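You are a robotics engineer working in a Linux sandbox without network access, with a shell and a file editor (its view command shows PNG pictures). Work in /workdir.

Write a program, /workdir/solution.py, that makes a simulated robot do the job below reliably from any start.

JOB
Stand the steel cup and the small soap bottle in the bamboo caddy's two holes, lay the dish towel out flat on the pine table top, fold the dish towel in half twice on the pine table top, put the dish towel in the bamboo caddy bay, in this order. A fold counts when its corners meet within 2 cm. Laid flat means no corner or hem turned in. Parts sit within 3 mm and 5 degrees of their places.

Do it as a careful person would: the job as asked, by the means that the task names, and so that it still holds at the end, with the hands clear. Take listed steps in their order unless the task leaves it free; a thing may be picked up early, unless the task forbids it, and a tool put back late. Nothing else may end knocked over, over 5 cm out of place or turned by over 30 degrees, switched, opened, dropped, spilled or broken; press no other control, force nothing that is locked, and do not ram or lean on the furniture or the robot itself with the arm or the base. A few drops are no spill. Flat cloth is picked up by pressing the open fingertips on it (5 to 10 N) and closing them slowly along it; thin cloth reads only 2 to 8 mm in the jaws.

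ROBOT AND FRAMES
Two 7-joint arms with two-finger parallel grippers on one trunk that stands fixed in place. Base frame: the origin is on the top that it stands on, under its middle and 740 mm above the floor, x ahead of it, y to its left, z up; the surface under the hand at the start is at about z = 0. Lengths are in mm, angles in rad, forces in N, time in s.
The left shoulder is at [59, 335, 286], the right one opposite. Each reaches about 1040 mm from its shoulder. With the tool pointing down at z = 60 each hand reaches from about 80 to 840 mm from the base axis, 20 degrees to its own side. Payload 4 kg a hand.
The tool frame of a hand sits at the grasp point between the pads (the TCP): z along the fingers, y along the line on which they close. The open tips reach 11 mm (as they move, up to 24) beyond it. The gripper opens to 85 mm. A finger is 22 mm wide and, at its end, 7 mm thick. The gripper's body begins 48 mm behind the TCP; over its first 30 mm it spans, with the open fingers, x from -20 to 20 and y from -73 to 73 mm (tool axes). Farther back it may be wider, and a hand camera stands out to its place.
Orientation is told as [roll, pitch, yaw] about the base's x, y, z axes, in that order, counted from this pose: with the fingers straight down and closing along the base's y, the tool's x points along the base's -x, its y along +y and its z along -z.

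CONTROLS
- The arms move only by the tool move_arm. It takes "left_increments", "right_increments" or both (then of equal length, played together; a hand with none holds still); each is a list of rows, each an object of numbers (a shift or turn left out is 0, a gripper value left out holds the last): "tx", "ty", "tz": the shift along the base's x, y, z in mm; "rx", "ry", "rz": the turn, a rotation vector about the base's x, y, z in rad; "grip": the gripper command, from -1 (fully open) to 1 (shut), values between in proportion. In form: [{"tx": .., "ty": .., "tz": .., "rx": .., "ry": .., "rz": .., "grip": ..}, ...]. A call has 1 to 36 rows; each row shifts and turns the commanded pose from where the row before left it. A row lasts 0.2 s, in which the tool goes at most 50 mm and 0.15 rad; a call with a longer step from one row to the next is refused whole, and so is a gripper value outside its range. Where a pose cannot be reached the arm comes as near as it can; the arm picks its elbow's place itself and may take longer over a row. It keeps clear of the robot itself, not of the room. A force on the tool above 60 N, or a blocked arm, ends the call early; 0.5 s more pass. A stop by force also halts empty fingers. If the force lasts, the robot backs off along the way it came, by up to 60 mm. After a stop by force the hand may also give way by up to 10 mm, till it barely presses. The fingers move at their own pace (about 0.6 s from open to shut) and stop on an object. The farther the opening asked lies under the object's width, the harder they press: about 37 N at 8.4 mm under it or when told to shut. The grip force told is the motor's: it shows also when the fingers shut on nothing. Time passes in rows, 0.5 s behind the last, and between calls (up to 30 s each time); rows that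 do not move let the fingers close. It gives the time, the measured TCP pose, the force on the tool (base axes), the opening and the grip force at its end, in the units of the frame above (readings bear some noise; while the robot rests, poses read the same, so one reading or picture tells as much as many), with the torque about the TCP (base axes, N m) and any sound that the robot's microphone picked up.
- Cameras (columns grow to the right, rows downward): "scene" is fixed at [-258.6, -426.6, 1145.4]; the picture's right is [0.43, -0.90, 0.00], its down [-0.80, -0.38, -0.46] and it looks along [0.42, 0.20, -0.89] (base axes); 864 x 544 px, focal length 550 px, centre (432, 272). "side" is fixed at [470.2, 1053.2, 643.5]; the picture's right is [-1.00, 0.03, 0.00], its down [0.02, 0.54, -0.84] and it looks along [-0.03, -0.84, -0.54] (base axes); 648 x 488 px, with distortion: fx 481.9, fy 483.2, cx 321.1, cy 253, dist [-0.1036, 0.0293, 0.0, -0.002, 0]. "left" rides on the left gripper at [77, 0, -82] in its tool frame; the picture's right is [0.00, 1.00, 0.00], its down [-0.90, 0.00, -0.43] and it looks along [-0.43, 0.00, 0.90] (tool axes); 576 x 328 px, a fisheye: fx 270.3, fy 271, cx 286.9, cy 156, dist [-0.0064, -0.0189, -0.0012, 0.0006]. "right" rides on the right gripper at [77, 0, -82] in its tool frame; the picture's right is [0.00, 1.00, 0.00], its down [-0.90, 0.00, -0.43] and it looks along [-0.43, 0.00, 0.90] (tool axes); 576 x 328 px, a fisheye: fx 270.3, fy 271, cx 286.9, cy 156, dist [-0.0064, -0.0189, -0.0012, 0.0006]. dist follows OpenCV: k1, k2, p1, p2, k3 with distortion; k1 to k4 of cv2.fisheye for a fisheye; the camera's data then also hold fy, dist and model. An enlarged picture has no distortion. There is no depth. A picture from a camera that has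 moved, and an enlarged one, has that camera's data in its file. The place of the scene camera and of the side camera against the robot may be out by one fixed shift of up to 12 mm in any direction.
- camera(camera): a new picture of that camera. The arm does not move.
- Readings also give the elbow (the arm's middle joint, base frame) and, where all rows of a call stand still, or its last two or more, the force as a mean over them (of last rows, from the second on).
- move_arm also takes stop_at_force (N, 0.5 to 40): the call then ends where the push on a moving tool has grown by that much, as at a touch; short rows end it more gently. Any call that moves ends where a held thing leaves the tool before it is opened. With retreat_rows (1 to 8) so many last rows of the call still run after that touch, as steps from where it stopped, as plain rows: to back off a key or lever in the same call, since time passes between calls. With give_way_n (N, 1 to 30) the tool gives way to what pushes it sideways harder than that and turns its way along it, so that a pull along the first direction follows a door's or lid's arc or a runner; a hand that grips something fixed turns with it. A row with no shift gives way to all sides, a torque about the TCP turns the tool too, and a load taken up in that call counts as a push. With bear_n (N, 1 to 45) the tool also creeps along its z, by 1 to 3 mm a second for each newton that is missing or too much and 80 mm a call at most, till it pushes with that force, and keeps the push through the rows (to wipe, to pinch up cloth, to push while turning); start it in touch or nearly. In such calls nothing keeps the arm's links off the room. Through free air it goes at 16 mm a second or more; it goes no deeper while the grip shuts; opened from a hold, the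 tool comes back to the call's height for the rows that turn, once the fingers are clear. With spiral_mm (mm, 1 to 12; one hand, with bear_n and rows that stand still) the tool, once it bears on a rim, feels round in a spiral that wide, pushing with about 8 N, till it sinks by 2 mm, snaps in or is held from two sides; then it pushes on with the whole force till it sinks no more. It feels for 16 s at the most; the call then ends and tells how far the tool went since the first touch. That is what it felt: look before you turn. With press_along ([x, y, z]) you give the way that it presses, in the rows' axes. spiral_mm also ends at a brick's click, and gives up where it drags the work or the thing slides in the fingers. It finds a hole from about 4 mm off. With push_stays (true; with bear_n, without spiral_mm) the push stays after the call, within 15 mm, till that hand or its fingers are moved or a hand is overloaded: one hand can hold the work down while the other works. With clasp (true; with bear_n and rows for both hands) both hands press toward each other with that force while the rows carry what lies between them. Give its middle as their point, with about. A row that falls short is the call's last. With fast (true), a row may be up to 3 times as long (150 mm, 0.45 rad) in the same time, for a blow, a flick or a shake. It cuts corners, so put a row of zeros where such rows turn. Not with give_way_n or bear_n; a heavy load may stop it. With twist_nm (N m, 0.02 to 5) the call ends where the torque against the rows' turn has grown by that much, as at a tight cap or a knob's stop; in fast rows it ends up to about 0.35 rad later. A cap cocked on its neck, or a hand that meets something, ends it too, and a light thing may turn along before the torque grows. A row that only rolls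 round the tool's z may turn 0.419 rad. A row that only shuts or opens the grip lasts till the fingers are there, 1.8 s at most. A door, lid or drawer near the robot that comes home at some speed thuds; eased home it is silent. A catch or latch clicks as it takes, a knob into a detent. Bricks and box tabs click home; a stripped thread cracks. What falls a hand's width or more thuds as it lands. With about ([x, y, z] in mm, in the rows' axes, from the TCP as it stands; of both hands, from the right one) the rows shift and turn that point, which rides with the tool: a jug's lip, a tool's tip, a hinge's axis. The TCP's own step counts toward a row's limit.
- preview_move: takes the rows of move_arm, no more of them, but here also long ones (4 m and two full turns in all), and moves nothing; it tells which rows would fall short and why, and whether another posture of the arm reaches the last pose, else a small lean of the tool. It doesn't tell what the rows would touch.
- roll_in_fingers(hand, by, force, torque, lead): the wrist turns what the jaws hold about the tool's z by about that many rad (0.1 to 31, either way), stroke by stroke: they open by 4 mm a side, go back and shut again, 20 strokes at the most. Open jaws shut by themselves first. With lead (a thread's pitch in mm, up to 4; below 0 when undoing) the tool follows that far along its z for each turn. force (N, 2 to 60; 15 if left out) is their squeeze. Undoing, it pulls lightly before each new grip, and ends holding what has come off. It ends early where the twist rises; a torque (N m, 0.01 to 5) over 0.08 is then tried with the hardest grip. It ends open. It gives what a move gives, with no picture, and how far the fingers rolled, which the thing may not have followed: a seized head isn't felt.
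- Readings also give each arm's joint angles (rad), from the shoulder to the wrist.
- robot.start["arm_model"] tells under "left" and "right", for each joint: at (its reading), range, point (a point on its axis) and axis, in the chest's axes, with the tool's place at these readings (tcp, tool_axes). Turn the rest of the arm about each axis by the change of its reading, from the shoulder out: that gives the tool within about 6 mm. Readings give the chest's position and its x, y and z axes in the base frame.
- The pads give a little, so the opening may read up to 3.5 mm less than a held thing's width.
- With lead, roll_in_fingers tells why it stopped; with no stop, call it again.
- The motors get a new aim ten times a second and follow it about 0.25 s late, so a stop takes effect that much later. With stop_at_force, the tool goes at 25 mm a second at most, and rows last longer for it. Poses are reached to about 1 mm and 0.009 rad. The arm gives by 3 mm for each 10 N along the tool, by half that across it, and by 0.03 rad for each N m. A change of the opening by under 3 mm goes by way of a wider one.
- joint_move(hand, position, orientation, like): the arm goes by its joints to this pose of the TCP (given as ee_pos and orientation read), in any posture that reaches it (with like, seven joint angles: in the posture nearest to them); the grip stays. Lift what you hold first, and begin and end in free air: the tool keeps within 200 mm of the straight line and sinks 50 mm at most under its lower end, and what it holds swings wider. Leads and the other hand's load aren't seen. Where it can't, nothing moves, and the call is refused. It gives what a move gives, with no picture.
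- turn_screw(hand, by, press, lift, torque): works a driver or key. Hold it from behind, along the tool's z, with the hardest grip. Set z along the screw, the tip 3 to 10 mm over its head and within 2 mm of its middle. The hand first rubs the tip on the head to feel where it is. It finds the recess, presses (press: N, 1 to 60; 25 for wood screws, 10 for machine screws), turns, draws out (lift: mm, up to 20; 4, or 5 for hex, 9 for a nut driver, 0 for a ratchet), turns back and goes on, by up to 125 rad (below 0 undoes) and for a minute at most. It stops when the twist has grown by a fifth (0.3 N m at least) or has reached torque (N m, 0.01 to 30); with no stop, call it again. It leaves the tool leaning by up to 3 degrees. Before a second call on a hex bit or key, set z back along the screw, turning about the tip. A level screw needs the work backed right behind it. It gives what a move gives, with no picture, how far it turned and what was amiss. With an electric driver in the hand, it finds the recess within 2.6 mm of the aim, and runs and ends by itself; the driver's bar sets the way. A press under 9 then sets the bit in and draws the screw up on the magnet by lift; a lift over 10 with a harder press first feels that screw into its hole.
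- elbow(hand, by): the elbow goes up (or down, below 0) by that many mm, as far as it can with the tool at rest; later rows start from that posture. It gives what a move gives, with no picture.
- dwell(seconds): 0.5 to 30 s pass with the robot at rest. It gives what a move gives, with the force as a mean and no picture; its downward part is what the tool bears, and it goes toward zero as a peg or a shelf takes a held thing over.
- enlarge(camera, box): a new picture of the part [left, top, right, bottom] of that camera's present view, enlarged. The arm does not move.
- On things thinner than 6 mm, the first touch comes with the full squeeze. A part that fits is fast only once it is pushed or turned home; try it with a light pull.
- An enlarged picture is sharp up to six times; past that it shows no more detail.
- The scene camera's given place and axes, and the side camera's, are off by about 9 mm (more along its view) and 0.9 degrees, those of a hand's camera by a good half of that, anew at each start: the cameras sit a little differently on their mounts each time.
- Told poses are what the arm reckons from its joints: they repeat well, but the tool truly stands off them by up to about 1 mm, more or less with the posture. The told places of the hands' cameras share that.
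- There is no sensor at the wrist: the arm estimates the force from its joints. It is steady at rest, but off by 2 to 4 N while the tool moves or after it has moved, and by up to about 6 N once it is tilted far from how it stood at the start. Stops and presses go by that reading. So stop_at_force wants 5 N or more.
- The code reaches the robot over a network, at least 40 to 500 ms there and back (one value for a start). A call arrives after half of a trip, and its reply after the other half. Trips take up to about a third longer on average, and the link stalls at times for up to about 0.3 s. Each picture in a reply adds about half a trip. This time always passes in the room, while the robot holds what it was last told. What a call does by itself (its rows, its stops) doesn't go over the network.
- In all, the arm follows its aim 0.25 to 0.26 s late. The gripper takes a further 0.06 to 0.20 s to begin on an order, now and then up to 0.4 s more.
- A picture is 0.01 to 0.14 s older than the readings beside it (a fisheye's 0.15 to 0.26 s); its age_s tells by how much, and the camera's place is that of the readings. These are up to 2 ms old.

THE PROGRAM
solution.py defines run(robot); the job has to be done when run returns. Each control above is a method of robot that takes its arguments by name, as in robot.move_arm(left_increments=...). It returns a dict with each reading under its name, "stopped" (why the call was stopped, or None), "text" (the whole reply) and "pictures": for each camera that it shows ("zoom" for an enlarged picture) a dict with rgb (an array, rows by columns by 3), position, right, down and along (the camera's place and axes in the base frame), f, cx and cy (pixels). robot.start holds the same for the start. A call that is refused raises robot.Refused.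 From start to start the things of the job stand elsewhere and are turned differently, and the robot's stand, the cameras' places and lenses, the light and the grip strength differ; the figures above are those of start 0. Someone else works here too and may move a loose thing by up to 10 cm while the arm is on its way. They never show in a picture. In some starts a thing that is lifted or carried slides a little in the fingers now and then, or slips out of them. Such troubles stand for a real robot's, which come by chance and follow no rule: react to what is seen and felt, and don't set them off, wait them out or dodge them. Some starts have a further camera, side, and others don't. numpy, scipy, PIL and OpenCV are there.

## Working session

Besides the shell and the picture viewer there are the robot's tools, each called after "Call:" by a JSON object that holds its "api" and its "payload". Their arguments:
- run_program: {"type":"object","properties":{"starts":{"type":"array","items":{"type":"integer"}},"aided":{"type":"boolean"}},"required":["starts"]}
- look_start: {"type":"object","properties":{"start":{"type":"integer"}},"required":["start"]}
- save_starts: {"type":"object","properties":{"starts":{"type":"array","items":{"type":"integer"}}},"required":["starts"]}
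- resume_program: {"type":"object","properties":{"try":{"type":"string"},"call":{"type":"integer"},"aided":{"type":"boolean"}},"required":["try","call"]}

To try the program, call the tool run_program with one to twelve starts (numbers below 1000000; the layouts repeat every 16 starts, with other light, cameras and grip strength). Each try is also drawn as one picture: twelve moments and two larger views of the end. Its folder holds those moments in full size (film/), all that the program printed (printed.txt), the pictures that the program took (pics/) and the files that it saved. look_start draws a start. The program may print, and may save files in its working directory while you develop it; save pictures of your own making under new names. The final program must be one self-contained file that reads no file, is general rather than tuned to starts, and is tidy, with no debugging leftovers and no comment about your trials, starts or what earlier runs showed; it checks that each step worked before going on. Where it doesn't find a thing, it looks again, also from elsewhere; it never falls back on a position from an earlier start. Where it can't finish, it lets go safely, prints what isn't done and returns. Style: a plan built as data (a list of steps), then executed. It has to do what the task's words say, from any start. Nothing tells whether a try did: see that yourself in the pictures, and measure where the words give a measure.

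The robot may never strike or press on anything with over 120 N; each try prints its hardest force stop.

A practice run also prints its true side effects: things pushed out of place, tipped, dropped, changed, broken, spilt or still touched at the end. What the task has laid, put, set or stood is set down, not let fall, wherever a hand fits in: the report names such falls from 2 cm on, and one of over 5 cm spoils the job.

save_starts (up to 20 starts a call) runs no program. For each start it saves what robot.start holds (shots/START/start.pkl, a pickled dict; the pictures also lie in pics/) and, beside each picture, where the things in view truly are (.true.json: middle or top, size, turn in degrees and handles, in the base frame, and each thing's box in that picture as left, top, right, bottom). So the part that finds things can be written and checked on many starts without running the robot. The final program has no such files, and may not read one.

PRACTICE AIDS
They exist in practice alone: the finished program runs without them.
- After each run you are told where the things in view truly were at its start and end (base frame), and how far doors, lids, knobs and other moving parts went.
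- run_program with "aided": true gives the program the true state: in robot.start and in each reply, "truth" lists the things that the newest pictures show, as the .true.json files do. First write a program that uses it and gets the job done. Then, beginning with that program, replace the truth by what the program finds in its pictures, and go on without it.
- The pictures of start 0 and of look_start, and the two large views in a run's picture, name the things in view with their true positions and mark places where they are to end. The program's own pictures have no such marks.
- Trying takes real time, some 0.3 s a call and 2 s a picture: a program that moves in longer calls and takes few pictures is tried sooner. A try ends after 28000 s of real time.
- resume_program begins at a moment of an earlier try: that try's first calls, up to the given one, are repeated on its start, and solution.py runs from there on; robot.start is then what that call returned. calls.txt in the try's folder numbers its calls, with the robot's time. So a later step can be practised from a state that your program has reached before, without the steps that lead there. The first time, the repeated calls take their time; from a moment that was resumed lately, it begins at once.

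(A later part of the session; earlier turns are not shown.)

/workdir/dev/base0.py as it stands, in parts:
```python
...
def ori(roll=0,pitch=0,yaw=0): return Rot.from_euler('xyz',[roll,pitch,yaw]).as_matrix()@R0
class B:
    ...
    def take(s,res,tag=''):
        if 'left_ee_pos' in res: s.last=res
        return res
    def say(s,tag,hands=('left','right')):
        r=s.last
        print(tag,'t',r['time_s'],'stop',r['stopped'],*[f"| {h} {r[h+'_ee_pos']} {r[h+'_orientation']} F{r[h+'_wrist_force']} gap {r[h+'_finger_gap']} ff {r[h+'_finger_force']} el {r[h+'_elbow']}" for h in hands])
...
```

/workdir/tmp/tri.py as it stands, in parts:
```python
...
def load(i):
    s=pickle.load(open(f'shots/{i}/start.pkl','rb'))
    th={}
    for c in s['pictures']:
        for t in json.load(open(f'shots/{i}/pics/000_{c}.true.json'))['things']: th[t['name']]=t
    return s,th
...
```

View /workdir/tmp/a.png

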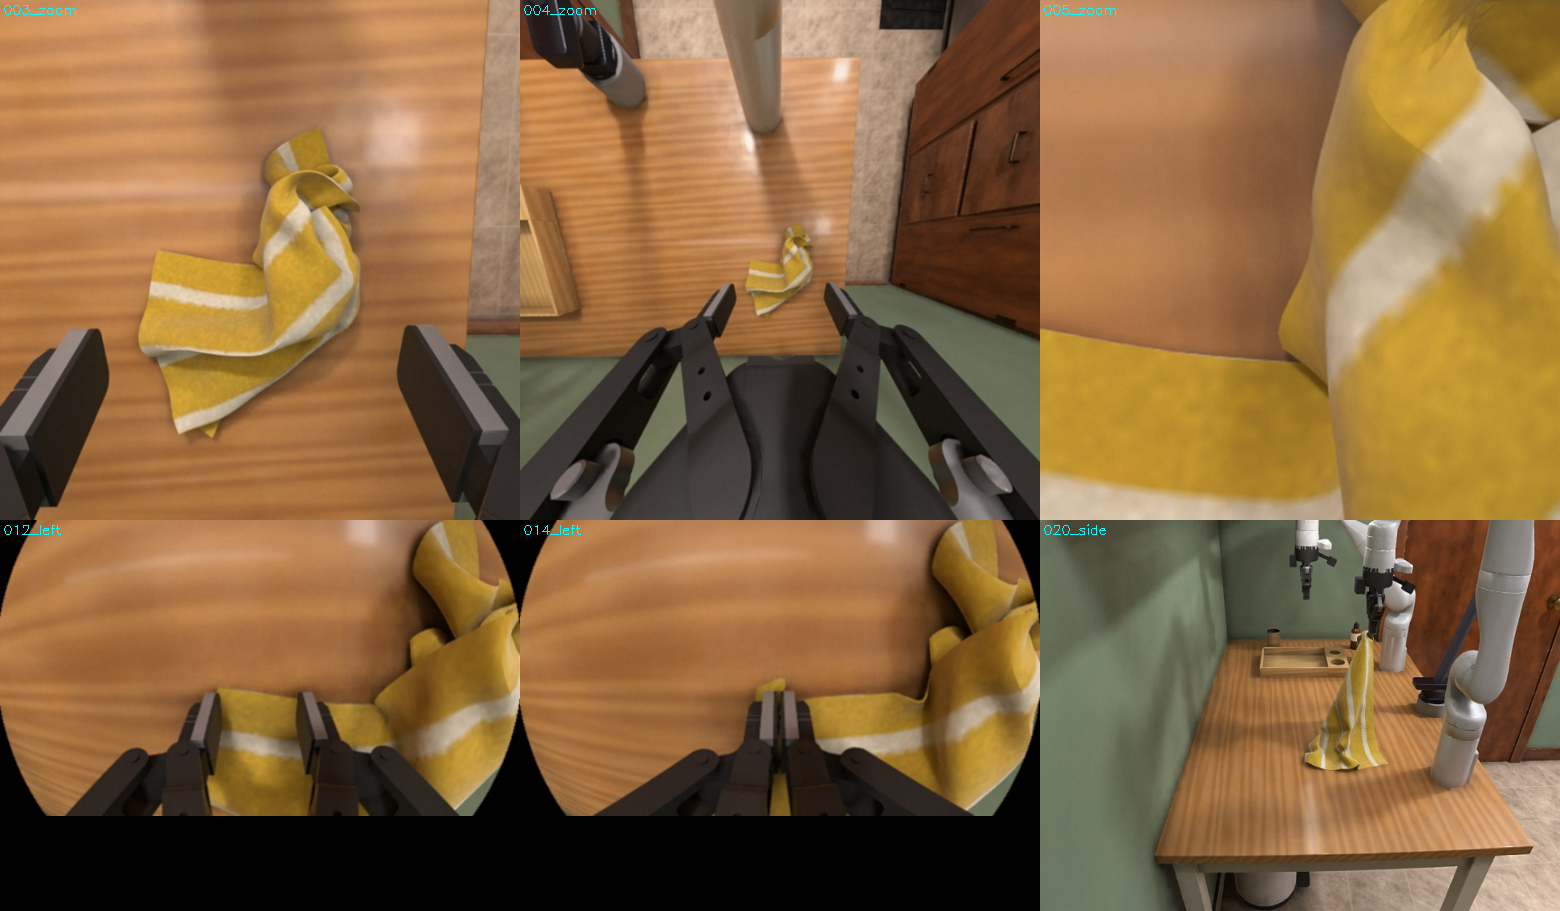

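```bash
cd /workdir; which gcc g++ cc clang; pip list 2>/dev/null | head -40; cat > tmp/kin.py <<'E'
import pickle, numpy as np
from scipy.spatial.transform import Rotation as Rot
np.set_printoptions(precision=2,suppress=True,linewidth=200)
def fk(m,q):
    R=np.eye(3);t=np.zeros(3);P=[];A=[]
    for p,a,q0,qi in zip(m['point'],m['axis'],m['at'],q):
        p=R@np.array(p)+t;a=R@np.array(a);a/=np.linalg.norm(a);P.append(p);A.append(a)
        Q=Rot.from_rotvec(a*(qi-q0)).as_matrix();R=Q@R;t=Q@(t-p)+p
    return np.array(P),np.array(A),R@np.array(m['tcp'])+t,R@np.array(m['tool_axes']).T
for i in range(20):
    s=pickle.load(open(f'shots/{i}/start.pkl','rb'))
    print(i,np.array(s['left_joint angles']),s['left_elbow'],np.array(s['right_joint angles']),s['right_elbow'],s['left_orientation'][2],s['right_orientation'][2])
for i in (0,1):
  s=pickle.load(open(f'shots/{i}/start.pkl','rb'))
  for h in('left','right'):
    P,A,t,R=fk(s['arm_model'][h],np.zeros(7));print(h,P.tolist().__class__);print(np.c_[P,A]);print(t,R.ravel())
for i in range(20):
    s=pickle.load(open(f'shots/{i}/start.pkl','rb'));p=s['pictures']['left'];q=s['pictures']['right']
    print(i,p['rgb'].shape,p['f'],p['cx'],p['cy'],p.get('model'),p['position']-s['left_ee_pos'],p['along'],q['position']-s['right_ee_pos'],q['f'],s['pictures']['scene'].get('model'))
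E
python3 tmp/kin.py
```

```text
0 [-0.09  0.38 -0.75  1.62  0.27  1.25  2.44] [209.9, 351.0, 678.0] [ 2.46 -0.71  1.37  1.66  0.69  1.64  2.03] [275.8, -490.2, 610.1] 0.0 -0.007
1 [ 0.27  0.45 -0.39  1.59  0.18  1.14  2.44] [234.0, 288.1, 667.2] [-1.29  0.12  0.02  1.77 -0.    1.25 -1.83] [68.0, -379.1, 704.0] 0.0 0.0
2 [ 0.43  0.55 -0.36  1.42  0.2   1.21  2.33] [260.0, 246.0, 646.0] [ 1.37 -0.26  0.76  1.9   0.18  1.44  2.49] [47.0, -432.9, 694.0] 0.0 -0.001
3 [-0.18  0.57 -0.78  1.52  0.42  1.22  2.48] [279.9, 377.3, 642.0] [-0.62  0.18  0.19  1.93 -0.04  1.03 -2.32] [120.2, -379.1, 699.0] 0.002 0.0
4 [ 2.1  -0.86  1.24  1.79  0.81  1.67  2.24] [227.0, 597.9, 563.9] [ 0.56  0.5  -0.1   1.46  0.05  1.19  2.47] [233.9, -227.8, 655.1] 0.0 0.0
5 [ 0.24  0.45 -0.46  1.52  0.21  1.22  2.4 ] [237.0, 293.0, 665.9] [-0.71  0.15  0.32  1.86 -0.05  1.13 -2.1 ] [107.0, -377.8, 700.8] -0.002 -0.002
6 [-0.56  0.66 -1.22  1.66  0.64  1.29  2.36] [270.0, 471.0, 621.9] [-0.19  0.09  0.62  1.71 -0.05  1.36 -2.32] [98.2, -343.9, 705.1] -0.002 -0.002
7 [-0.45  0.77 -1.62  1.61  0.77  1.58  1.95] [315.9, 465.2, 592.0] [-0.72  0.12  0.07  1.8  -0.01  1.22 -2.35] [93.9, -367.1, 704.0] 0.0 -0.002
8 [-0.08  0.18 -0.47  1.69  0.08  1.29  2.74] [130.0, 341.9, 700.8] [-0.36  0.09  0.43  1.73 -0.04  1.33 -2.34] [95.9, -350.0, 704.8] 0.0 0.0
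9 [ 0.56  0.74 -0.18  0.72  0.12  1.69  2.47] [303.0, 185.0, 597.0] [-1.48  0.08  0.    1.62  0.    1.45 -1.66] [58.2, -363.1, 704.9] 0.0 0.0
10 [-0.13  0.39 -0.78  1.67  0.29  1.2   2.42] [214.9, 357.0, 675.8] [-0.31  0.29 -0.86  1.68  0.23  1.27  2.54] [170.2, -373.9, 690.1] 0.0 0.0
11 [ 0.57  0.8  -0.26  0.62  0.19  1.74  2.42] [315.1, 172.1, 581.0] [-1.67 -0.46 -0.98  2.   -0.38  1.43 -2.34] [70.0, -138.1, 659.9] 0.0 -0.002
12 [ 0.28  0.73  1.06  1.37 -0.63  1.4  -2.36] [337.1, 260.0, 595.0] [ 0.51  0.26 -0.25  1.55  0.07  1.35  2.37] [154.2, -284.0, 693.0] -0.002 0.0
13 [ 0.46  0.7  -0.31  0.83  0.2   1.64  2.46] [305.0, 216.0, 609.1] [ 0.46  0.35  1.12  1.78 -0.33  1.22 -2.39] [196.9, -272.1, 679.1] 0.002 0.0
14 [-0.44  0.42 -0.78  1.73  0.33  1.12  2.71] [208.8, 407.9, 671.9] [ 0.18  0.46 -0.51  1.6   0.24  1.15  2.4 ] [239.9, -304.1, 665.1] 0.0 0.002
15 [ 2.49 -0.8   1.46  1.49  0.81  1.71  2.2 ] [303.9, 501.1, 582.9] [-0.54  0.58 -1.2   1.53  0.55  1.4   2.44] [248.0, -454.1, 640.9] 0.002 0.0
16 [-0.14  0.32 -0.71  1.66  0.21  1.25  2.53] [185.2, 354.1, 686.9] [-0.69  0.14  0.1   1.84 -0.01  1.16 -2.35] [101.0, -371.1, 702.9] 0.0 0.0
17 [ 0.4   0.51 -0.33  1.47  0.17  1.19  2.38] [249.9, 255.1, 654.1] [-2.27 -0.79 -1.25  1.76 -0.74  1.66 -2.09] [246.9, -91.0, 576.9] -0.002 0.0
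18 [ 0.36  0.5  -0.36  1.5   0.19  1.18  2.39] [248.9, 263.9, 656.0] [-1.45 -0.59 -1.05  1.76 -0.51  1.69 -2.73] [22.0, -93.0, 631.0] -0.002 0.0
19 [ 2.59 -0.72  1.48  1.65  0.72  1.57  2.  ] [298.0, 463.2, 606.0] [-0.72  0.12  0.07  1.79 -0.01  1.23 -2.36] [95.9, -368.1, 703.0] 0.0 0.0
left <class 'list'>
[[  60.    330.   -128.3     0.      0.     -1.  ]
 [  60.    335.42    0.     -0.      1.      0.  ]
 [  59.95  341.76  210.44   -0.      0.      1.  ]
 [  59.9   335.42  420.78    0.      1.     -0.  ]
 [  59.9   329.05  629.27   -0.      0.      1.  ]
 [  59.87  328.84  735.22    0.      1.      0.  ]
 [  59.9   328.74  902.62   -0.     -0.      1.  ]]
[  59.91  328.81 1044.72] [-1. -0. -0.  0. -1. -0. -0. -0.  1.]
right <class 'list'>
[[  60.   -330.   -128.3     0.      0.      1.  ]
 [  59.98 -335.4     0.      0.      1.      0.  ]
 [  60.02 -341.69  210.38    0.     -0.     -1.  ]
 [  60.08 -335.33  420.74    0.      1.     -0.  ]
 [  60.02 -328.93  629.13    0.     -0.     -1.  ]
 [  60.08 -328.78  735.08    0.      1.     -0.  ]
 [  60.01 -328.54  902.48    0.     -0.     -1.  ]]
[  59.93 -328.45 1044.58] [-1. -0. -0.  0. -1.  0.  0.  0.  1.]
left <class 'list'>
[[  60.    330.   -128.3     0.      0.     -1.  ]
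 [  59.98  335.39    0.      0.      1.      0.  ]
 [  59.96  341.72  210.42   -0.      0.      1.  ]
 [  59.99  335.39  420.82   -0.      1.     -0.  ]
 [  59.95  329.01  629.22   -0.      0.      1.  ]
 [  60.01  328.78  735.13    0.      1.     -0.  ]
 [  60.06  328.68  902.63    0.      0.      1.  ]]
[  60.14  328.75 1044.63] [-1. -0.  0.  0. -1.  0.  0.  0.  1.]
right <class 'list'>
[[  60.   -330.   -128.3     0.      0.      1.  ]
 [  60.01 -335.41   -0.      0.      1.      0.  ]
 [  60.03 -341.78  210.43   -0.      0.     -1.  ]
 [  60.04 -335.39  420.77    0.      1.     -0.  ]
 [  60.04 -329.02  629.2     0.      0.     -1.  ]
 [  60.02 -328.84  735.07    0.      1.     -0.  ]
 [  60.01 -328.6   902.57    0.      0.     -1.  ]]
[  59.93 -328.57 1044.57] [-1. -0. -0.  0. -1. -0. -0. -0.  1.]
0 (328, 576, 3) 270.3 286.9 156.0 fisheye [-77.8   0.5  80.9] [ 0.43  0.   -0.9 ] [-76.9   0.   81.6] 270.3 None
1 (328, 576, 3) 270.3 286.9 156.0 fisheye [-77.3   0.5  81.1] [ 0.43 -0.   -0.9 ] [-76.7  -0.4  81.5] 270.3 None
2 (328, 576, 3) 270.3 286.9 156.0 fisheye [-77.1  -0.3  81. ] [ 0.43 -0.   -0.9 ] [-76.4   0.3  81.6] 270.3 None
3 (328, 576, 3) 270.3 286.9 156.0 fisheye [-76.4  -0.2  80.8] [ 0.43  0.   -0.9 ] [-77.4   0.6  81.5] 270.3 None
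4 (328, 576, 3) 270.3 286.9 156.0 fisheye [-76.5   0.2  80.1] [ 0.43  0.   -0.9 ] [-76.9  -0.5  81.5] 270.3 None
5 (328, 576, 3) 270.3 286.9 156.0 fisheye [-77.3  -0.6  81.1] [ 0.43 -0.   -0.9 ] [-76.6   0.3  81.8] 270.3 None
6 (328, 576, 3) 270.3 286.9 156.0 fisheye [-76.3   0.   81. ] [ 0.43 -0.   -0.9 ] [-77.    0.3  81.8] 270.3 None
7 (328, 576, 3) 270.3 286.9 156.0 fisheye [-76.9   0.5  81.3] [ 0.43  0.   -0.9 ] [-77.6   0.   81.3] 270.3 None
8 (328, 576, 3) 270.3 286.9 156.0 fisheye [-77.4   0.4  81.3] [ 0.43 -0.   -0.9 ] [-76.6  -0.1  81.1] 270.3 None
9 (328, 576, 3) 270.3 286.9 156.0 fisheye [-77.6   0.7  81.3] [ 0.43 -0.   -0.9 ] [-76.9  -0.5  81.8] 270.3 None
10 (328, 576, 3) 270.3 286.9 156.0 fisheye [-76.7  -0.8  81. ] [ 0.43 -0.   -0.9 ] [-77.7   0.2  80.6] 270.3 None
11 (328, 576, 3) 270.3 286.9 156.0 fisheye [-76.7  -0.6  81.3] [ 0.43 -0.   -0.9 ] [-76.4   0.4  81.9] 270.3 None
12 (328, 576, 3) 270.3 286.9 156.0 fisheye [-76.9  -0.6  81.2] [ 0.43  0.   -0.9 ] [-76.7   0.4  81.4] 270.3 None
13 (328, 576, 3) 270.3 286.9 156.0 fisheye [-76.4   0.3  81.1] [ 0.43  0.   -0.9 ] [-77.2  -0.1  81.8] 270.3 None
14 (328, 576, 3) 270.3 286.9 156.0 fisheye [-78.5   0.2  80.9] [ 0.43  0.   -0.9 ] [-76.6  -0.5  81.6] 270.3 None
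15 (328, 576, 3) 270.3 286.9 156.0 fisheye [-77.3  -0.6  81. ] [ 0.43 -0.   -0.9 ] [-76.6   0.1  81.4] 270.3 None
16 (328, 576, 3) 270.3 286.9 156.0 fisheye [-76.8  -0.4  81.1] [ 0.43 -0.   -0.9 ] [-76.9   0.4  81.6] 270.3 None
17 (328, 576, 3) 270.3 286.9 156.0 fisheye [-77.6   0.1  80.9] [ 0.43  0.   -0.9 ] [-76.7  -0.2  81.5] 270.3 None
18 (328, 576, 3) 270.3 286.9 156.0 fisheye [-77.4   0.6  81.1] [ 0.43  0.   -0.9 ] [-77.2  -0.2  81.7] 270.3 None
19 (328, 576, 3) 270.3 286.9 156.0 fisheye [-76.4   0.2  81.5] [ 0.43  0.   -0.9 ] [-75.8   0.1  79.4] 270.3 Nonewhich: no gcc in (/usr/local/sbin:/usr/local/bin:/usr/sbin:/usr/bin:/sbin:/bin)
which: no g++ in (/usr/local/sbin:/usr/local/bin:/usr/sbin:/usr/bin:/sbin:/bin)
which: no cc in (/usr/local/sbin:/usr/local/bin:/usr/sbin:/usr/bin:/sbin:/bin)
which: no clang in (/usr/local/sbin:/usr/local/bin:/usr/sbin:/usr/bin:/sbin:/bin)
```

```bash
cd /workdir; cat > dev/e2.py <<'E'
def run(robot):
    b=B(robot); log=[]; t0=time.time()
    th={t['name']:t for t in robot.start['truth']}
    T=np.array(th['pine table top']['top']); C=np.array(th['bamboo caddy']['centre']); W=np.array(th['dish towel']['centre'])
    def rec(tag):
        log.append((tag,{k:v for k,v in b.last.items() if k not in('pictures','truth','text')})); 
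    def go(**kw):
        r=b.go(**kw); rec('go'); b.say('go',list(kw)); return r
    rec('start')
    go(left=([W[0]-60,W[1]-30,230],ori(0,0.2,0)),right=([C[0]-100,C[1],220],ori(0,0,0)))
    robot.enlarge(camera='left',box=[124,0,452,328]); robot.camera(camera='right'); robot.enlarge(camera='right',box=[124,0,452,328])
    go(right=([C[0]-150,C[1]-120,200],ori(0,0,0)),left=([350,T[1]+300,150],ori(0,0,0)))
    robot.camera(camera='right')
    go(right=([C[0]-125,C[1],150],ori(0,0,0)),left=([350,T[1]+300,60],ori(0,0,-0.8)))
    robot.enlarge(camera='right',box=[124,0,452,328])
    go(right=([C[0]-125,C[1],150],ori(0,0,0),1),left=([250,T[1]+250,60],ori(0,0,-1.57),1))
    robot.enlarge(camera='right',box=[124,0,452,328]);robot.enlarge(camera='left',box=[124,0,452,328])
    go(right=([350,T[1]+0,100],ori(0,0,0),-1),left=([450,T[1]+300,100],ori(0,0,0),-1))
    go(right=([300,T[1]+50,380],ori(0,-0.9,0)),left=([300,T[1]+300,380],ori(0,-0.9,0)))
    robot.camera(camera='scene')
    go(right=([500,T[1]+50,100],ori(0,0,0)),left=([500,T[1]+300,100],ori(0,0,0)))
    r=b.take(robot.elbow(hand='left',by=-80)); rec('elbow'); b.say('elbow'); print(r['text'][:200])
    go(left=([300,T[1]+300,100],ori(0,0,0)))
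    go(left=([500,T[1]+300,100],ori(0,0,0)))
    pickle.dump((robot.start['arm_model'],log),open('log.pkl','wb'))
    print('real',time.time()-t0,t0)
E
cat dev/base0.py dev/e2.py > solution.py
```

```text
(no output)
```

Call:
{"api": "run_program", "payload": {"starts": [0,2,3,8], "aided": true}}

```text
start 0: the program ran to its end; ended at 28 s after 18 calls; force stops 0; side effects: none; picture: runs/003_start0/film.png
truly, at the start (base frame, mm): steel brush cup middle [531.0, -520.0, 43.0], turned -88.0 degrees; small soap bottle middle [174.0, -535.0, 59.0], turned -99.0 degrees; dish towel middle [457.0, 392.0, 24.0], its own corners [[326.0, 427.0, 3.0], [436.0, 393.0, 2.0], [599.0, 332.0, 15.0], [430.0, 287.0, 1.0]], 24% lying open; pine table top top [348.0, -25.0, 0.0], turned -90.0 degrees; bamboo caddy bay top [444.0, -345.0, 6.0], turned -90.0 degrees; bamboo caddy middle [408.0, -345.0, 20.0], turned -90.0 degrees
truly, at the end (base frame, mm): steel brush cup middle [531.0, -520.0, 43.0], turned -88.0 degrees; small soap bottle middle [174.0, -535.0, 59.0], turned -99.0 degrees; dish towel middle [457.0, 392.0, 24.0], its own corners [[326.0, 427.0, 3.0], [436.0, 393.0, 2.0], [599.0, 332.0, 15.0], [430.0, 287.0, 1.0]], 24% lying open; pine table top top [348.0, -25.0, 0.0], turned -90.0 degrees; bamboo caddy bay top [444.0, -345.0, 6.0], turned -90.0 degrees; bamboo caddy middle [408.0, -345.0, 20.0], turned -90.0 degrees
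side); the commanded pose is now the measured one | right [330.0, -319.8, 246.7] [-0.016, -0.007, 0.017] F[0.2, 1.2, 0.5] gap 85.3 ff 0.1 el [161.9, -577.0, 611.0] | left [401.3, 297.5, 231.9] [-0.005, 0.126, 0.0] F[1.1, -0.4, -1.4] gap 85.3 ff 0.1 el [179.0, 399.0, 683.9]
go t 10.3 stop stopped in row 6 (right hand): the arm was blocked (upper arm on something outside); the commanded pose is now the measured one | right [302.5, -333.1, 191.3] [-0.031, -0.012, 0.028] F[0.6, 0.6, 1.3] gap 85.3 ff 0.0 el [151.0, -575.9, 615.0] | left [370.8, 283.4, 127.9] [-0.017, 0.058, -0.489] F[0.1, -0.7, -1.5] gap 85.3 ff 0.0 el [232.0, 445.9, 651.9]
go t 13.8 stop stopped in row 9 (right hand): the arm was blocked (upper arm on something outside); the commanded pose is now the measured one | right [286.0, -342.5, 156.4] [-0.021, -0.011, 0.021] F[0.5, -0.1, 0.5] gap 0.0 ff 30.4 el [153.0, -585.1, 607.0] | left [263.4, 230.6, 67.0] [-0.005, 0.007, -1.452] F[-1.4, -1.1, -1.0] gap 0.0 ff 29.7 el [315.9, 443.0, 601.0]
go t 19.0 stop None | right [345.6, -51.3, 105.2] [0.009, 0.0, -0.007] F[0.9, 0.7, 1.3] gap 85.3 ff 0.2 el [446.1, -350.0, 453.0] | left [450.7, 275.3, 100.9] [0.0, 0.004, 0.003] F[-1.6, -1.0, -1.0] gap 85.3 ff 0.1 el [296.1, 466.0, 606.1]
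go t 20.2 stop None | right [346.1, -50.2, 109.4] [0.015, -0.018, -0.005] F[1.0, 0.5, 0.8] gap 85.3 ff 0.2 el [436.0, -349.0, 474.0] | left [432.1, 275.6, 135.9] [0.005, -0.115, 0.003] F[0.2, -1.3, -2.8] gap 85.3 ff 0.0 el [238.0, 454.0, 645.9]
go t 21.9 stop None | right [358.3, -45.6, 110.0] [0.016, -0.016, -0.014] F[1.4, -0.4, 0.7] gap 85.3 ff 0.1 el [434.8, -347.9, 475.0] | left [445.3, 275.2, 128.1] [0.002, -0.086, 0.004] F[-1.7, 1.5, -2.3] gap 85.3 ff 0.0 el [257.9, 460.0, 634.1]
elbow t 23.9 stop None | left [445.1, 275.1, 128.1] [0.002, -0.087, 0.004] F[0.2, -2.3, -2.2] gap 85.3 ff 0.1 el [301.9, 539.0, 558.8] | right [358.3, -45.8, 109.9] [0.016, -0.018, -0.014] F[1.9, -0.1, 0.4] gap 85.3 ff 0.1 el [435.0, -348.9, 476.1]
time_s: 23.9
left_ee_pos: [445.1, 275.1, 128.1]
left_orientation: [0.002, -0.087, 0.004]
left_wrist_force: [0.2, -2.3, -2.2]
left_torque: [0.31, 0.11, 0.04]
left_finger_gap: 85.3
left_finger_force: 0.
go t 25.7 stop None | left [299.7, 275.4, 100.6] [-0.002, -0.004, 0.0] F[1.1, 0.0, -1.3] gap 85.3 ff 0.0 el [272.0, 533.9, 587.1]
go t 27.9 stop None | left [500.6, 274.5, 98.9] [-0.003, 0.003, -0.001] F[-0.2, -0.6, -2.2] gap 85.3 ff 0.2 el [352.0, 532.0, 511.0]
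real 47.96896147727966 1798040432.494374

start 2: the program ran to its end; ended at 36 s after 18 calls; force stops 0; side effects: none; picture: runs/003_start2/film.png
truly, at the start (base frame, mm): steel brush cup middle [405.0, -625.0, 43.0], turned -160.0 degrees; small soap bottle middle [73.0, -646.0, 59.0], turned 32.0 degrees; dish towel middle [489.0, 345.0, 28.0], its own corners [[371.0, 369.0, 2.0], [468.0, 346.0, 1.0], [609.0, 317.0, 2.0], [500.0, 234.0, 1.0]], 20% lying open; pine table top top [348.0, -125.0, 0.0], turned -90.0 degrees; bamboo caddy bay top [444.0, -445.0, 6.0], turned -90.0 degrees; bamboo caddy middle [408.0, -445.0, 20.0], turned -90.0 degrees
truly, at the end (base frame, mm): steel brush cup middle [405.0, -625.0, 43.0], turned -160.0 degrees; small soap bottle middle [73.0, -646.0, 59.0], turned 32.0 degrees; dish towel middle [489.0, 345.0, 28.0], its own corners [[371.0, 369.0, 2.0], [468.0, 346.0, 1.0], [609.0, 317.0, 2.0], [500.0, 234.0, 1.0]], 20% lying open; pine table top top [348.0, -125.0, 0.0], turned -90.0 degrees; bamboo caddy bay top [444.0, -445.0, 6.0], turned -90.0 degrees; bamboo caddy middle [408.0, -445.0, 20.0], turned -90.0 degrees
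1.5, -0.2] gap 85.3 ff 0.1 el [214.0, 368.9, 675.0] | right [308.4, -444.8, 219.5] [0.005, 0.002, 0.0] F[0.3, 0.2, 1.2] gap 85.3 ff 0.1 el [41.0, -582.1, 622.9]
go t 6.7 stop None | right [256.7, -566.4, 201.0] [-0.009, -0.002, -0.006] F[0.6, -0.2, 0.6] gap 85.3 ff 0.2 el [-43.0, -660.0, 526.1] | left [350.6, 174.3, 150.3] [0.005, 0.0, -0.007] F[-0.8, 0.1, 0.1] gap 85.3 ff 0.0 el [185.8, 315.1, 686.8]
go t 9.7 stop stopped in row 3 (right hand): the arm was blocked (upper arm on something outside); the commanded pose is now the measured one | right [253.3, -557.8, 193.7] [0.0, 0.002, -0.026] F[0.8, -1.3, 0.8] gap 85.3 ff 0.2 el [-45.1, -645.9, 544.0] | left [350.9, 175.1, 141.3] [0.004, -0.002, -0.084] F[-1.2, -1.3, -0.4] gap 85.3 ff 0.2 el [195.0, 316.0, 684.0]
go t 13.8 stop None | right [283.1, -445.3, 150.2] [-0.005, 0.0, 0.002] F[1.0, -1.2, -0.5] gap 0.0 ff 15.9 el [60.0, -628.8, 582.0] | left [250.2, 124.7, 59.3] [0.0, 0.003, -1.569] F[0.0, 0.1, 0.4] gap 0.0 ff 17.8 el [308.1, 298.1, 623.9]
go t 19.0 stop None | right [349.5, -125.1, 99.7] [-0.002, -0.002, 0.0] F[1.3, -0.4, 0.7] gap 85.3 ff 0.1 el [337.9, -375.0, 599.1] | left [450.4, 175.8, 99.5] [-0.002, 0.002, -0.003] F[-0.7, -0.7, -1.2] gap 85.3 ff 0.1 el [306.9, 353.3, 626.1]
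go t 22.5 stop None | right [300.2, -74.8, 379.8] [0.009, -0.894, -0.005] F[1.6, -0.7, 1.4] gap 85.3 ff 0.1 el [110.0, -358.0, 703.0] | left [300.9, 174.4, 380.6] [-0.007, -0.901, 0.007] F[-2.5, -0.4, -2.5] gap 85.3 ff 0.0 el [-186.9, 362.9, 624.9]
go t 27.5 stop None | right [499.6, -74.8, 99.7] [0.0, -0.007, 0.002] F[0.0, -1.8, 0.7] gap 85.3 ff 0.1 el [261.0, -144.0, 604.9] | left [498.9, 175.5, 100.3] [0.003, -0.002, -0.002] F[0.0, -1.1, -1.6] gap 85.3 ff 0.0 el [332.8, 358.9, 605.0]
elbow t 29.8 stop None | left [499.1, 175.7, 100.1] [0.003, -0.002, 0.0] F[-1.2, -1.4, -0.6] gap 85.3 ff 0.1 el [386.9, 445.1, 525.0] | right [499.7, -74.8, 99.8] [0.0, -0.009, 0.002] F[0.8, -1.0, -0.6] gap 85.3 ff 0.1 el [261.0, -144.0, 604.9]
time_s: 29.8
left_ee_pos: [499.1, 175.7, 100.1]
left_orientation: [0.003, -0.002, 0.0]
left_wrist_force: [-1.2, -1.4, -0.6]
left_torque: [0.12, -0.36, -0.13]
left_finger_gap: 85.3
left_finger_force: 0
go t 32.6 stop None | left [300.3, 174.1, 99.3] [0.003, -0.002, -0.002] F[-0.1, 0.1, -0.8] gap 85.3 ff 0.1 el [322.9, 419.9, 602.0]
go t 35.4 stop None | left [499.6, 175.5, 100.6] [0.0, 0.002, -0.004] F[-1.7, -0.6, -1.6] gap 85.3 ff 0.0 el [386.0, 445.0, 526.0]
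real 56.16410517692566 1798040429.6734297

start 3: the program ran to its end; ended at 33 s after 18 calls; force stops 0; side effects: none; picture: runs/003_start3/film.png
truly, at the start (base frame, mm): steel brush cup middle [450.0, -506.0, 43.0], turned 35.0 degrees; small soap bottle middle [264.0, -549.0, 59.0], turned -79.0 degrees; dish towel middle [429.0, 356.0, 21.0], its own corners [[301.0, 362.0, 6.0], [411.0, 359.0, 1.0], [559.0, 358.0, 4.0], [456.0, 241.0, 1.0]], 23% lying open; pine table top top [348.0, -25.0, 0.0], turned -90.0 degrees; bamboo caddy bay top [444.0, -345.0, 6.0], turned -90.0 degrees; bamboo caddy middle [408.0, -345.0, 20.0], turned -90.0 degrees
truly, at the end (base frame, mm): steel brush cup middle [450.0, -506.0, 43.0], turned 35.0 degrees; small soap bottle middle [264.0, -549.0, 59.0], turned -79.0 degrees; dish towel middle [429.0, 356.0, 21.0], its own corners [[301.0, 362.0, 6.0], [411.0, 359.0, 1.0], [559.0, 358.0, 4.0], [456.0, 241.0, 1.0]], 23% lying open; pine table top top [348.0, -25.0, 0.0], turned -90.0 degrees; bamboo caddy bay top [444.0, -345.0, 6.0], turned -90.0 degrees; bamboo caddy middle [408.0, -345.0, 20.0], turned -90.0 degrees
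go t 2.2 stop None | left [367.8, 326.2, 230.0] [-0.002, 0.199, -0.004] F[0.5, -0.4, -0.9] gap 85.2 ff 0.0 el [168.9, 424.1, 680.9] | right [308.1, -344.7, 219.7] [-0.001, 0.0, 0.0] F[1.1, -1.6, 1.1] gap 85.2 ff 0.1 el [48.0, -333.0, 705.9]
go t 6.8 stop None | right [258.9, -465.9, 199.4] [0.0, -0.001, 0.0] F[-0.2, 1.4, 1.0] gap 85.2 ff 0.1 el [53.2, -333.0, 706.9] | left [350.6, 274.9, 149.9] [-0.002, 0.003, 0.002] F[-0.2, -0.8, -0.9] gap 85.2 ff 0.1 el [172.1, 400.0, 685.1]
go t 10.1 stop None | right [282.6, -344.8, 150.2] [0.0, 0.0, -0.002] F[0.3, -1.1, 1.2] gap 85.2 ff 0.0 el [87.0, -335.1, 705.9] | left [350.1, 274.1, 59.6] [-0.002, -0.002, -0.798] F[0.2, -0.7, -1.3] gap 85.2 ff 0.1 el [277.0, 433.2, 630.9]
go t 14.5 stop None | right [282.7, -344.4, 150.1] [0.0, 0.0, 0.0] F[0.1, -0.2, 1.3] gap 0.0 ff 24.8 el [87.0, -335.1, 705.9] | left [250.8, 224.6, 61.2] [0.0, 0.003, -1.567] F[1.2, 0.1, 0.2] gap 0.0 ff 27.4 el [386.9, 469.8, 510.1]
go t 20.0 stop None | right [350.0, -25.0, 99.4] [-0.003, -0.002, -0.004] F[-0.3, -0.1, 0.0] gap 85.2 ff 0.1 el [70.9, -6.0, 553.9] | left [448.9, 276.5, 100.1] [0.005, 0.001, -0.005] F[0.8, -0.2, -0.7] gap 84.8 ff 0.0 el [325.9, 532.1, 543.1]
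go t 23.9 stop None | right [333.6, -8.3, 193.5] [-0.002, -0.302, 0.002] F[1.0, -0.9, 0.0] gap 85.2 ff 0.1 el [16.0, 88.8, 292.2] | left [392.3, 275.7, 205.3] [0.009, -0.34, 0.002] F[2.2, -0.9, 0.1] gap 84.8 ff 0.0 el [162.0, 517.0, 649.0]
go t 26.7 stop None | right [499.7, 24.4, 99.5] [0.003, 0.009, -0.002] F[-0.4, 0.8, 1.7] gap 85.2 ff 0.0 el [192.9, 62.1, 364.2] | left [500.1, 274.6, 98.9] [-0.007, -0.002, -0.002] F[-0.7, 0.1, 0.8] gap 84.8 ff 0.1 el [346.1, 525.0, 526.0]
elbow t 28.5 stop None | left [500.0, 275.1, 99.2] [-0.009, 0.002, 0.0] F[0.0, -0.2, 0.2] gap 84.8 ff 0.0 el [370.0, 560.8, 452.1] | right [499.5, 24.6, 99.6] [0.004, 0.005, -0.002] F[0.1, 0.9, 1.8] gap 85.2 ff 0.1 el [192.9, 62.1, 364.2]
time_s: 28.5
left_ee_pos: [500.0, 275.1, 99.2]
left_orientation: [-0.009, 0.002, 0.0]
left_wrist_force: [0.0, -0.2, 0.2]
left_torque: [0.1, 0.02, 0.02]
left_finger_gap: 84.8
left_finger_force: 0.0
lef
go t 30.8 stop None | left [300.3, 275.5, 99.8] [0.005, -0.007, 0.0] F[0.7, -0.2, -0.5] gap 84.8 ff 0.0 el [318.9, 569.0, 515.1]
go t 33.0 stop None | left [500.7, 274.5, 99.6] [-0.003, 0.011, -0.003] F[0.7, -0.2, -0.7] gap 84.8 ff 0.1 el [372.0, 557.0, 453.8]
real 52.9286847114563 1798040436.015384

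start 8: the program ran to its end; ended at 31 s after 18 calls; force stops 0; side effects: none; picture: runs/003_start8/film.png
truly, at the start (base frame, mm): steel brush cup middle [456.0, -514.0, 43.0], turned 96.0 degrees; small soap bottle middle [241.0, -541.0, 59.0], turned -60.0 degrees; dish towel middle [453.0, 336.0, 19.0], its own corners [[319.0, 374.0, 3.0], [437.0, 335.0, 2.0], [588.0, 300.0, 2.0], [407.0, 240.0, 2.0]], 26% lying open; pine table top top [348.0, -25.0, 0.0], turned -90.0 degrees; bamboo caddy bay top [444.0, -345.0, 6.0], turned -90.0 degrees; bamboo caddy middle [408.0, -345.0, 20.0], turned -90.0 degrees
truly, at the end (base frame, mm): steel brush cup middle [456.0, -514.0, 43.0], turned 96.0 degrees; small soap bottle middle [241.0, -541.0, 59.0], turned -60.0 degrees; dish towel middle [453.0, 336.0, 19.0], its own corners [[319.0, 374.0, 3.0], [437.0, 335.0, 2.0], [588.0, 300.0, 2.0], [407.0, 240.0, 2.0]], 26% lying open; pine table top top [348.0, -25.0, 0.0], turned -90.0 degrees; bamboo caddy bay top [444.0, -345.0, 6.0], turned -90.0 degrees; bamboo caddy middle [408.0, -345.0, 20.0], turned -90.0 degrees
go t 2.8 stop None | left [392.1, 305.8, 229.4] [-0.002, 0.196, -0.003] F[0.5, -0.1, -0.3] gap 85.3 ff 0.0 el [185.1, 366.8, 686.0] | right [308.1, -345.5, 219.9] [-0.002, 0.0, 0.0] F[1.0, 1.5, 1.0] gap 85.3 ff 0.1 el [47.8, -334.9, 706.0]
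go t 6.7 stop None | right [259.3, -464.7, 200.6] [0.0, 0.0, 0.0] F[0.5, -0.1, 0.8] gap 85.3 ff 0.0 el [51.9, -334.1, 707.0] | left [350.9, 275.7, 149.9] [-0.002, 0.003, 0.0] F[-0.1, -0.3, -1.5] gap 85.3 ff 0.0 el [158.2, 352.8, 694.1]
go t 10.1 stop None | right [282.1, -346.5, 149.7] [0.0, 0.0, 0.0] F[-0.2, 0.2, 0.0] gap 85.3 ff 0.0 el [86.9, -334.9, 706.0] | left [350.4, 273.9, 60.8] [0.002, 0.0, -0.799] F[1.2, -0.6, 0.1] gap 85.3 ff 0.1 el [271.2, 412.8, 640.0]
go t 13.6 stop None | right [282.8, -345.7, 150.3] [0.0, 0.0, 0.0] F[0.4, 0.0, 0.3] gap 0.0 ff 28.1 el [86.9, -334.9, 706.0] | left [250.7, 224.8, 60.6] [-0.004, 0.003, -1.566] F[-0.1, -0.7, -1.8] gap 0.0 ff 26.9 el [388.0, 471.0, 509.0]
go t 18.6 stop None | right [350.4, -23.3, 100.1] [-0.002, 0.0, -0.002] F[0.5, -0.5, 0.2] gap 85.3 ff 0.1 el [71.1, -4.9, 552.9] | left [449.1, 276.5, 98.9] [0.003, 0.004, -0.004] F[-0.2, 0.6, -0.9] gap 84.7 ff 0.1 el [327.1, 531.9, 541.0]
go t 22.6 stop None | right [333.8, -8.6, 194.7] [0.0, -0.309, -0.002] F[1.7, 0.2, 0.3] gap 85.3 ff 0.0 el [14.7, 89.1, 291.9] | left [392.7, 275.8, 204.2] [0.005, -0.337, -0.001] F[1.2, -0.2, 0.6] gap 84.7 ff 0.1 el [162.8, 518.2, 648.0]
go t 25.8 stop None | right [498.7, 26.1, 99.7] [0.002, 0.005, 0.002] F[1.8, 0.6, 0.1] gap 85.3 ff 0.0 el [191.8, 62.1, 363.1] | left [500.1, 274.9, 99.9] [-0.002, -0.004, -0.003] F[-0.1, 1.3, 0.4] gap 84.7 ff 0.1 el [345.0, 523.1, 528.1]
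elbow t 27.3 stop None | left [500.7, 274.8, 100.2] [-0.002, -0.004, -0.003] F[-0.3, 0.0, 0.9] gap 84.7 ff 0.1 el [370.9, 557.9, 454.7] | right [498.9, 26.0, 99.8] [0.002, 0.005, 0.0] F[1.5, 0.6, -0.3] gap 85.3 ff 0.0 el [191.8, 62.1, 363.1]
time_s: 27.3
left_ee_pos: [500.7, 274.8, 100.2]
left_orientation: [-0.002, -0.004, -0.003]
left_wrist_force: [-0.3, 0.0, 0.9]
left_torque: [-0.02, 0.0, -0.05]
left_finger_gap: 84.7
left_finger_force: 
go t 29.4 stop None | left [300.2, 275.1, 100.4] [0.003, -0.004, 0.005] F[0.8, -0.1, -0.3] gap 84.7 ff 0.1 el [319.1, 568.9, 517.0]
go t 31.2 stop None | left [501.3, 275.1, 99.5] [-0.002, 0.012, -0.003] F[0.8, -0.6, -0.4] gap 84.7 ff 0.0 el [373.1, 558.0, 451.9]
real 51.788756132125854 1798040437.0600896
```

```bash
cd /workdir; ls runs; tail -qn1 runs/*/printed.txt | cut -c1-200
```

```text
002_start0
003_start0
003_start2
003_start3
003_start8
{'name': 'dish towel', 'centre': [301.0, 163.0, 97.0], 'corners': [[422.0, 283.0, 13.0], [206.0, 279.0, 1.0], [230.0, 54.0, 57.0], [383.0, 146.0, 29.0]], 'top_z': 303.0, 'own_corners': [[206.0, 279.0,
real 47.96896147727966 1798040432.494374
real 56.16410517692566 1798040429.6734297
real 52.9286847114563 1798040436.015384
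real 51.788756132125854 1798040437.0600896
```

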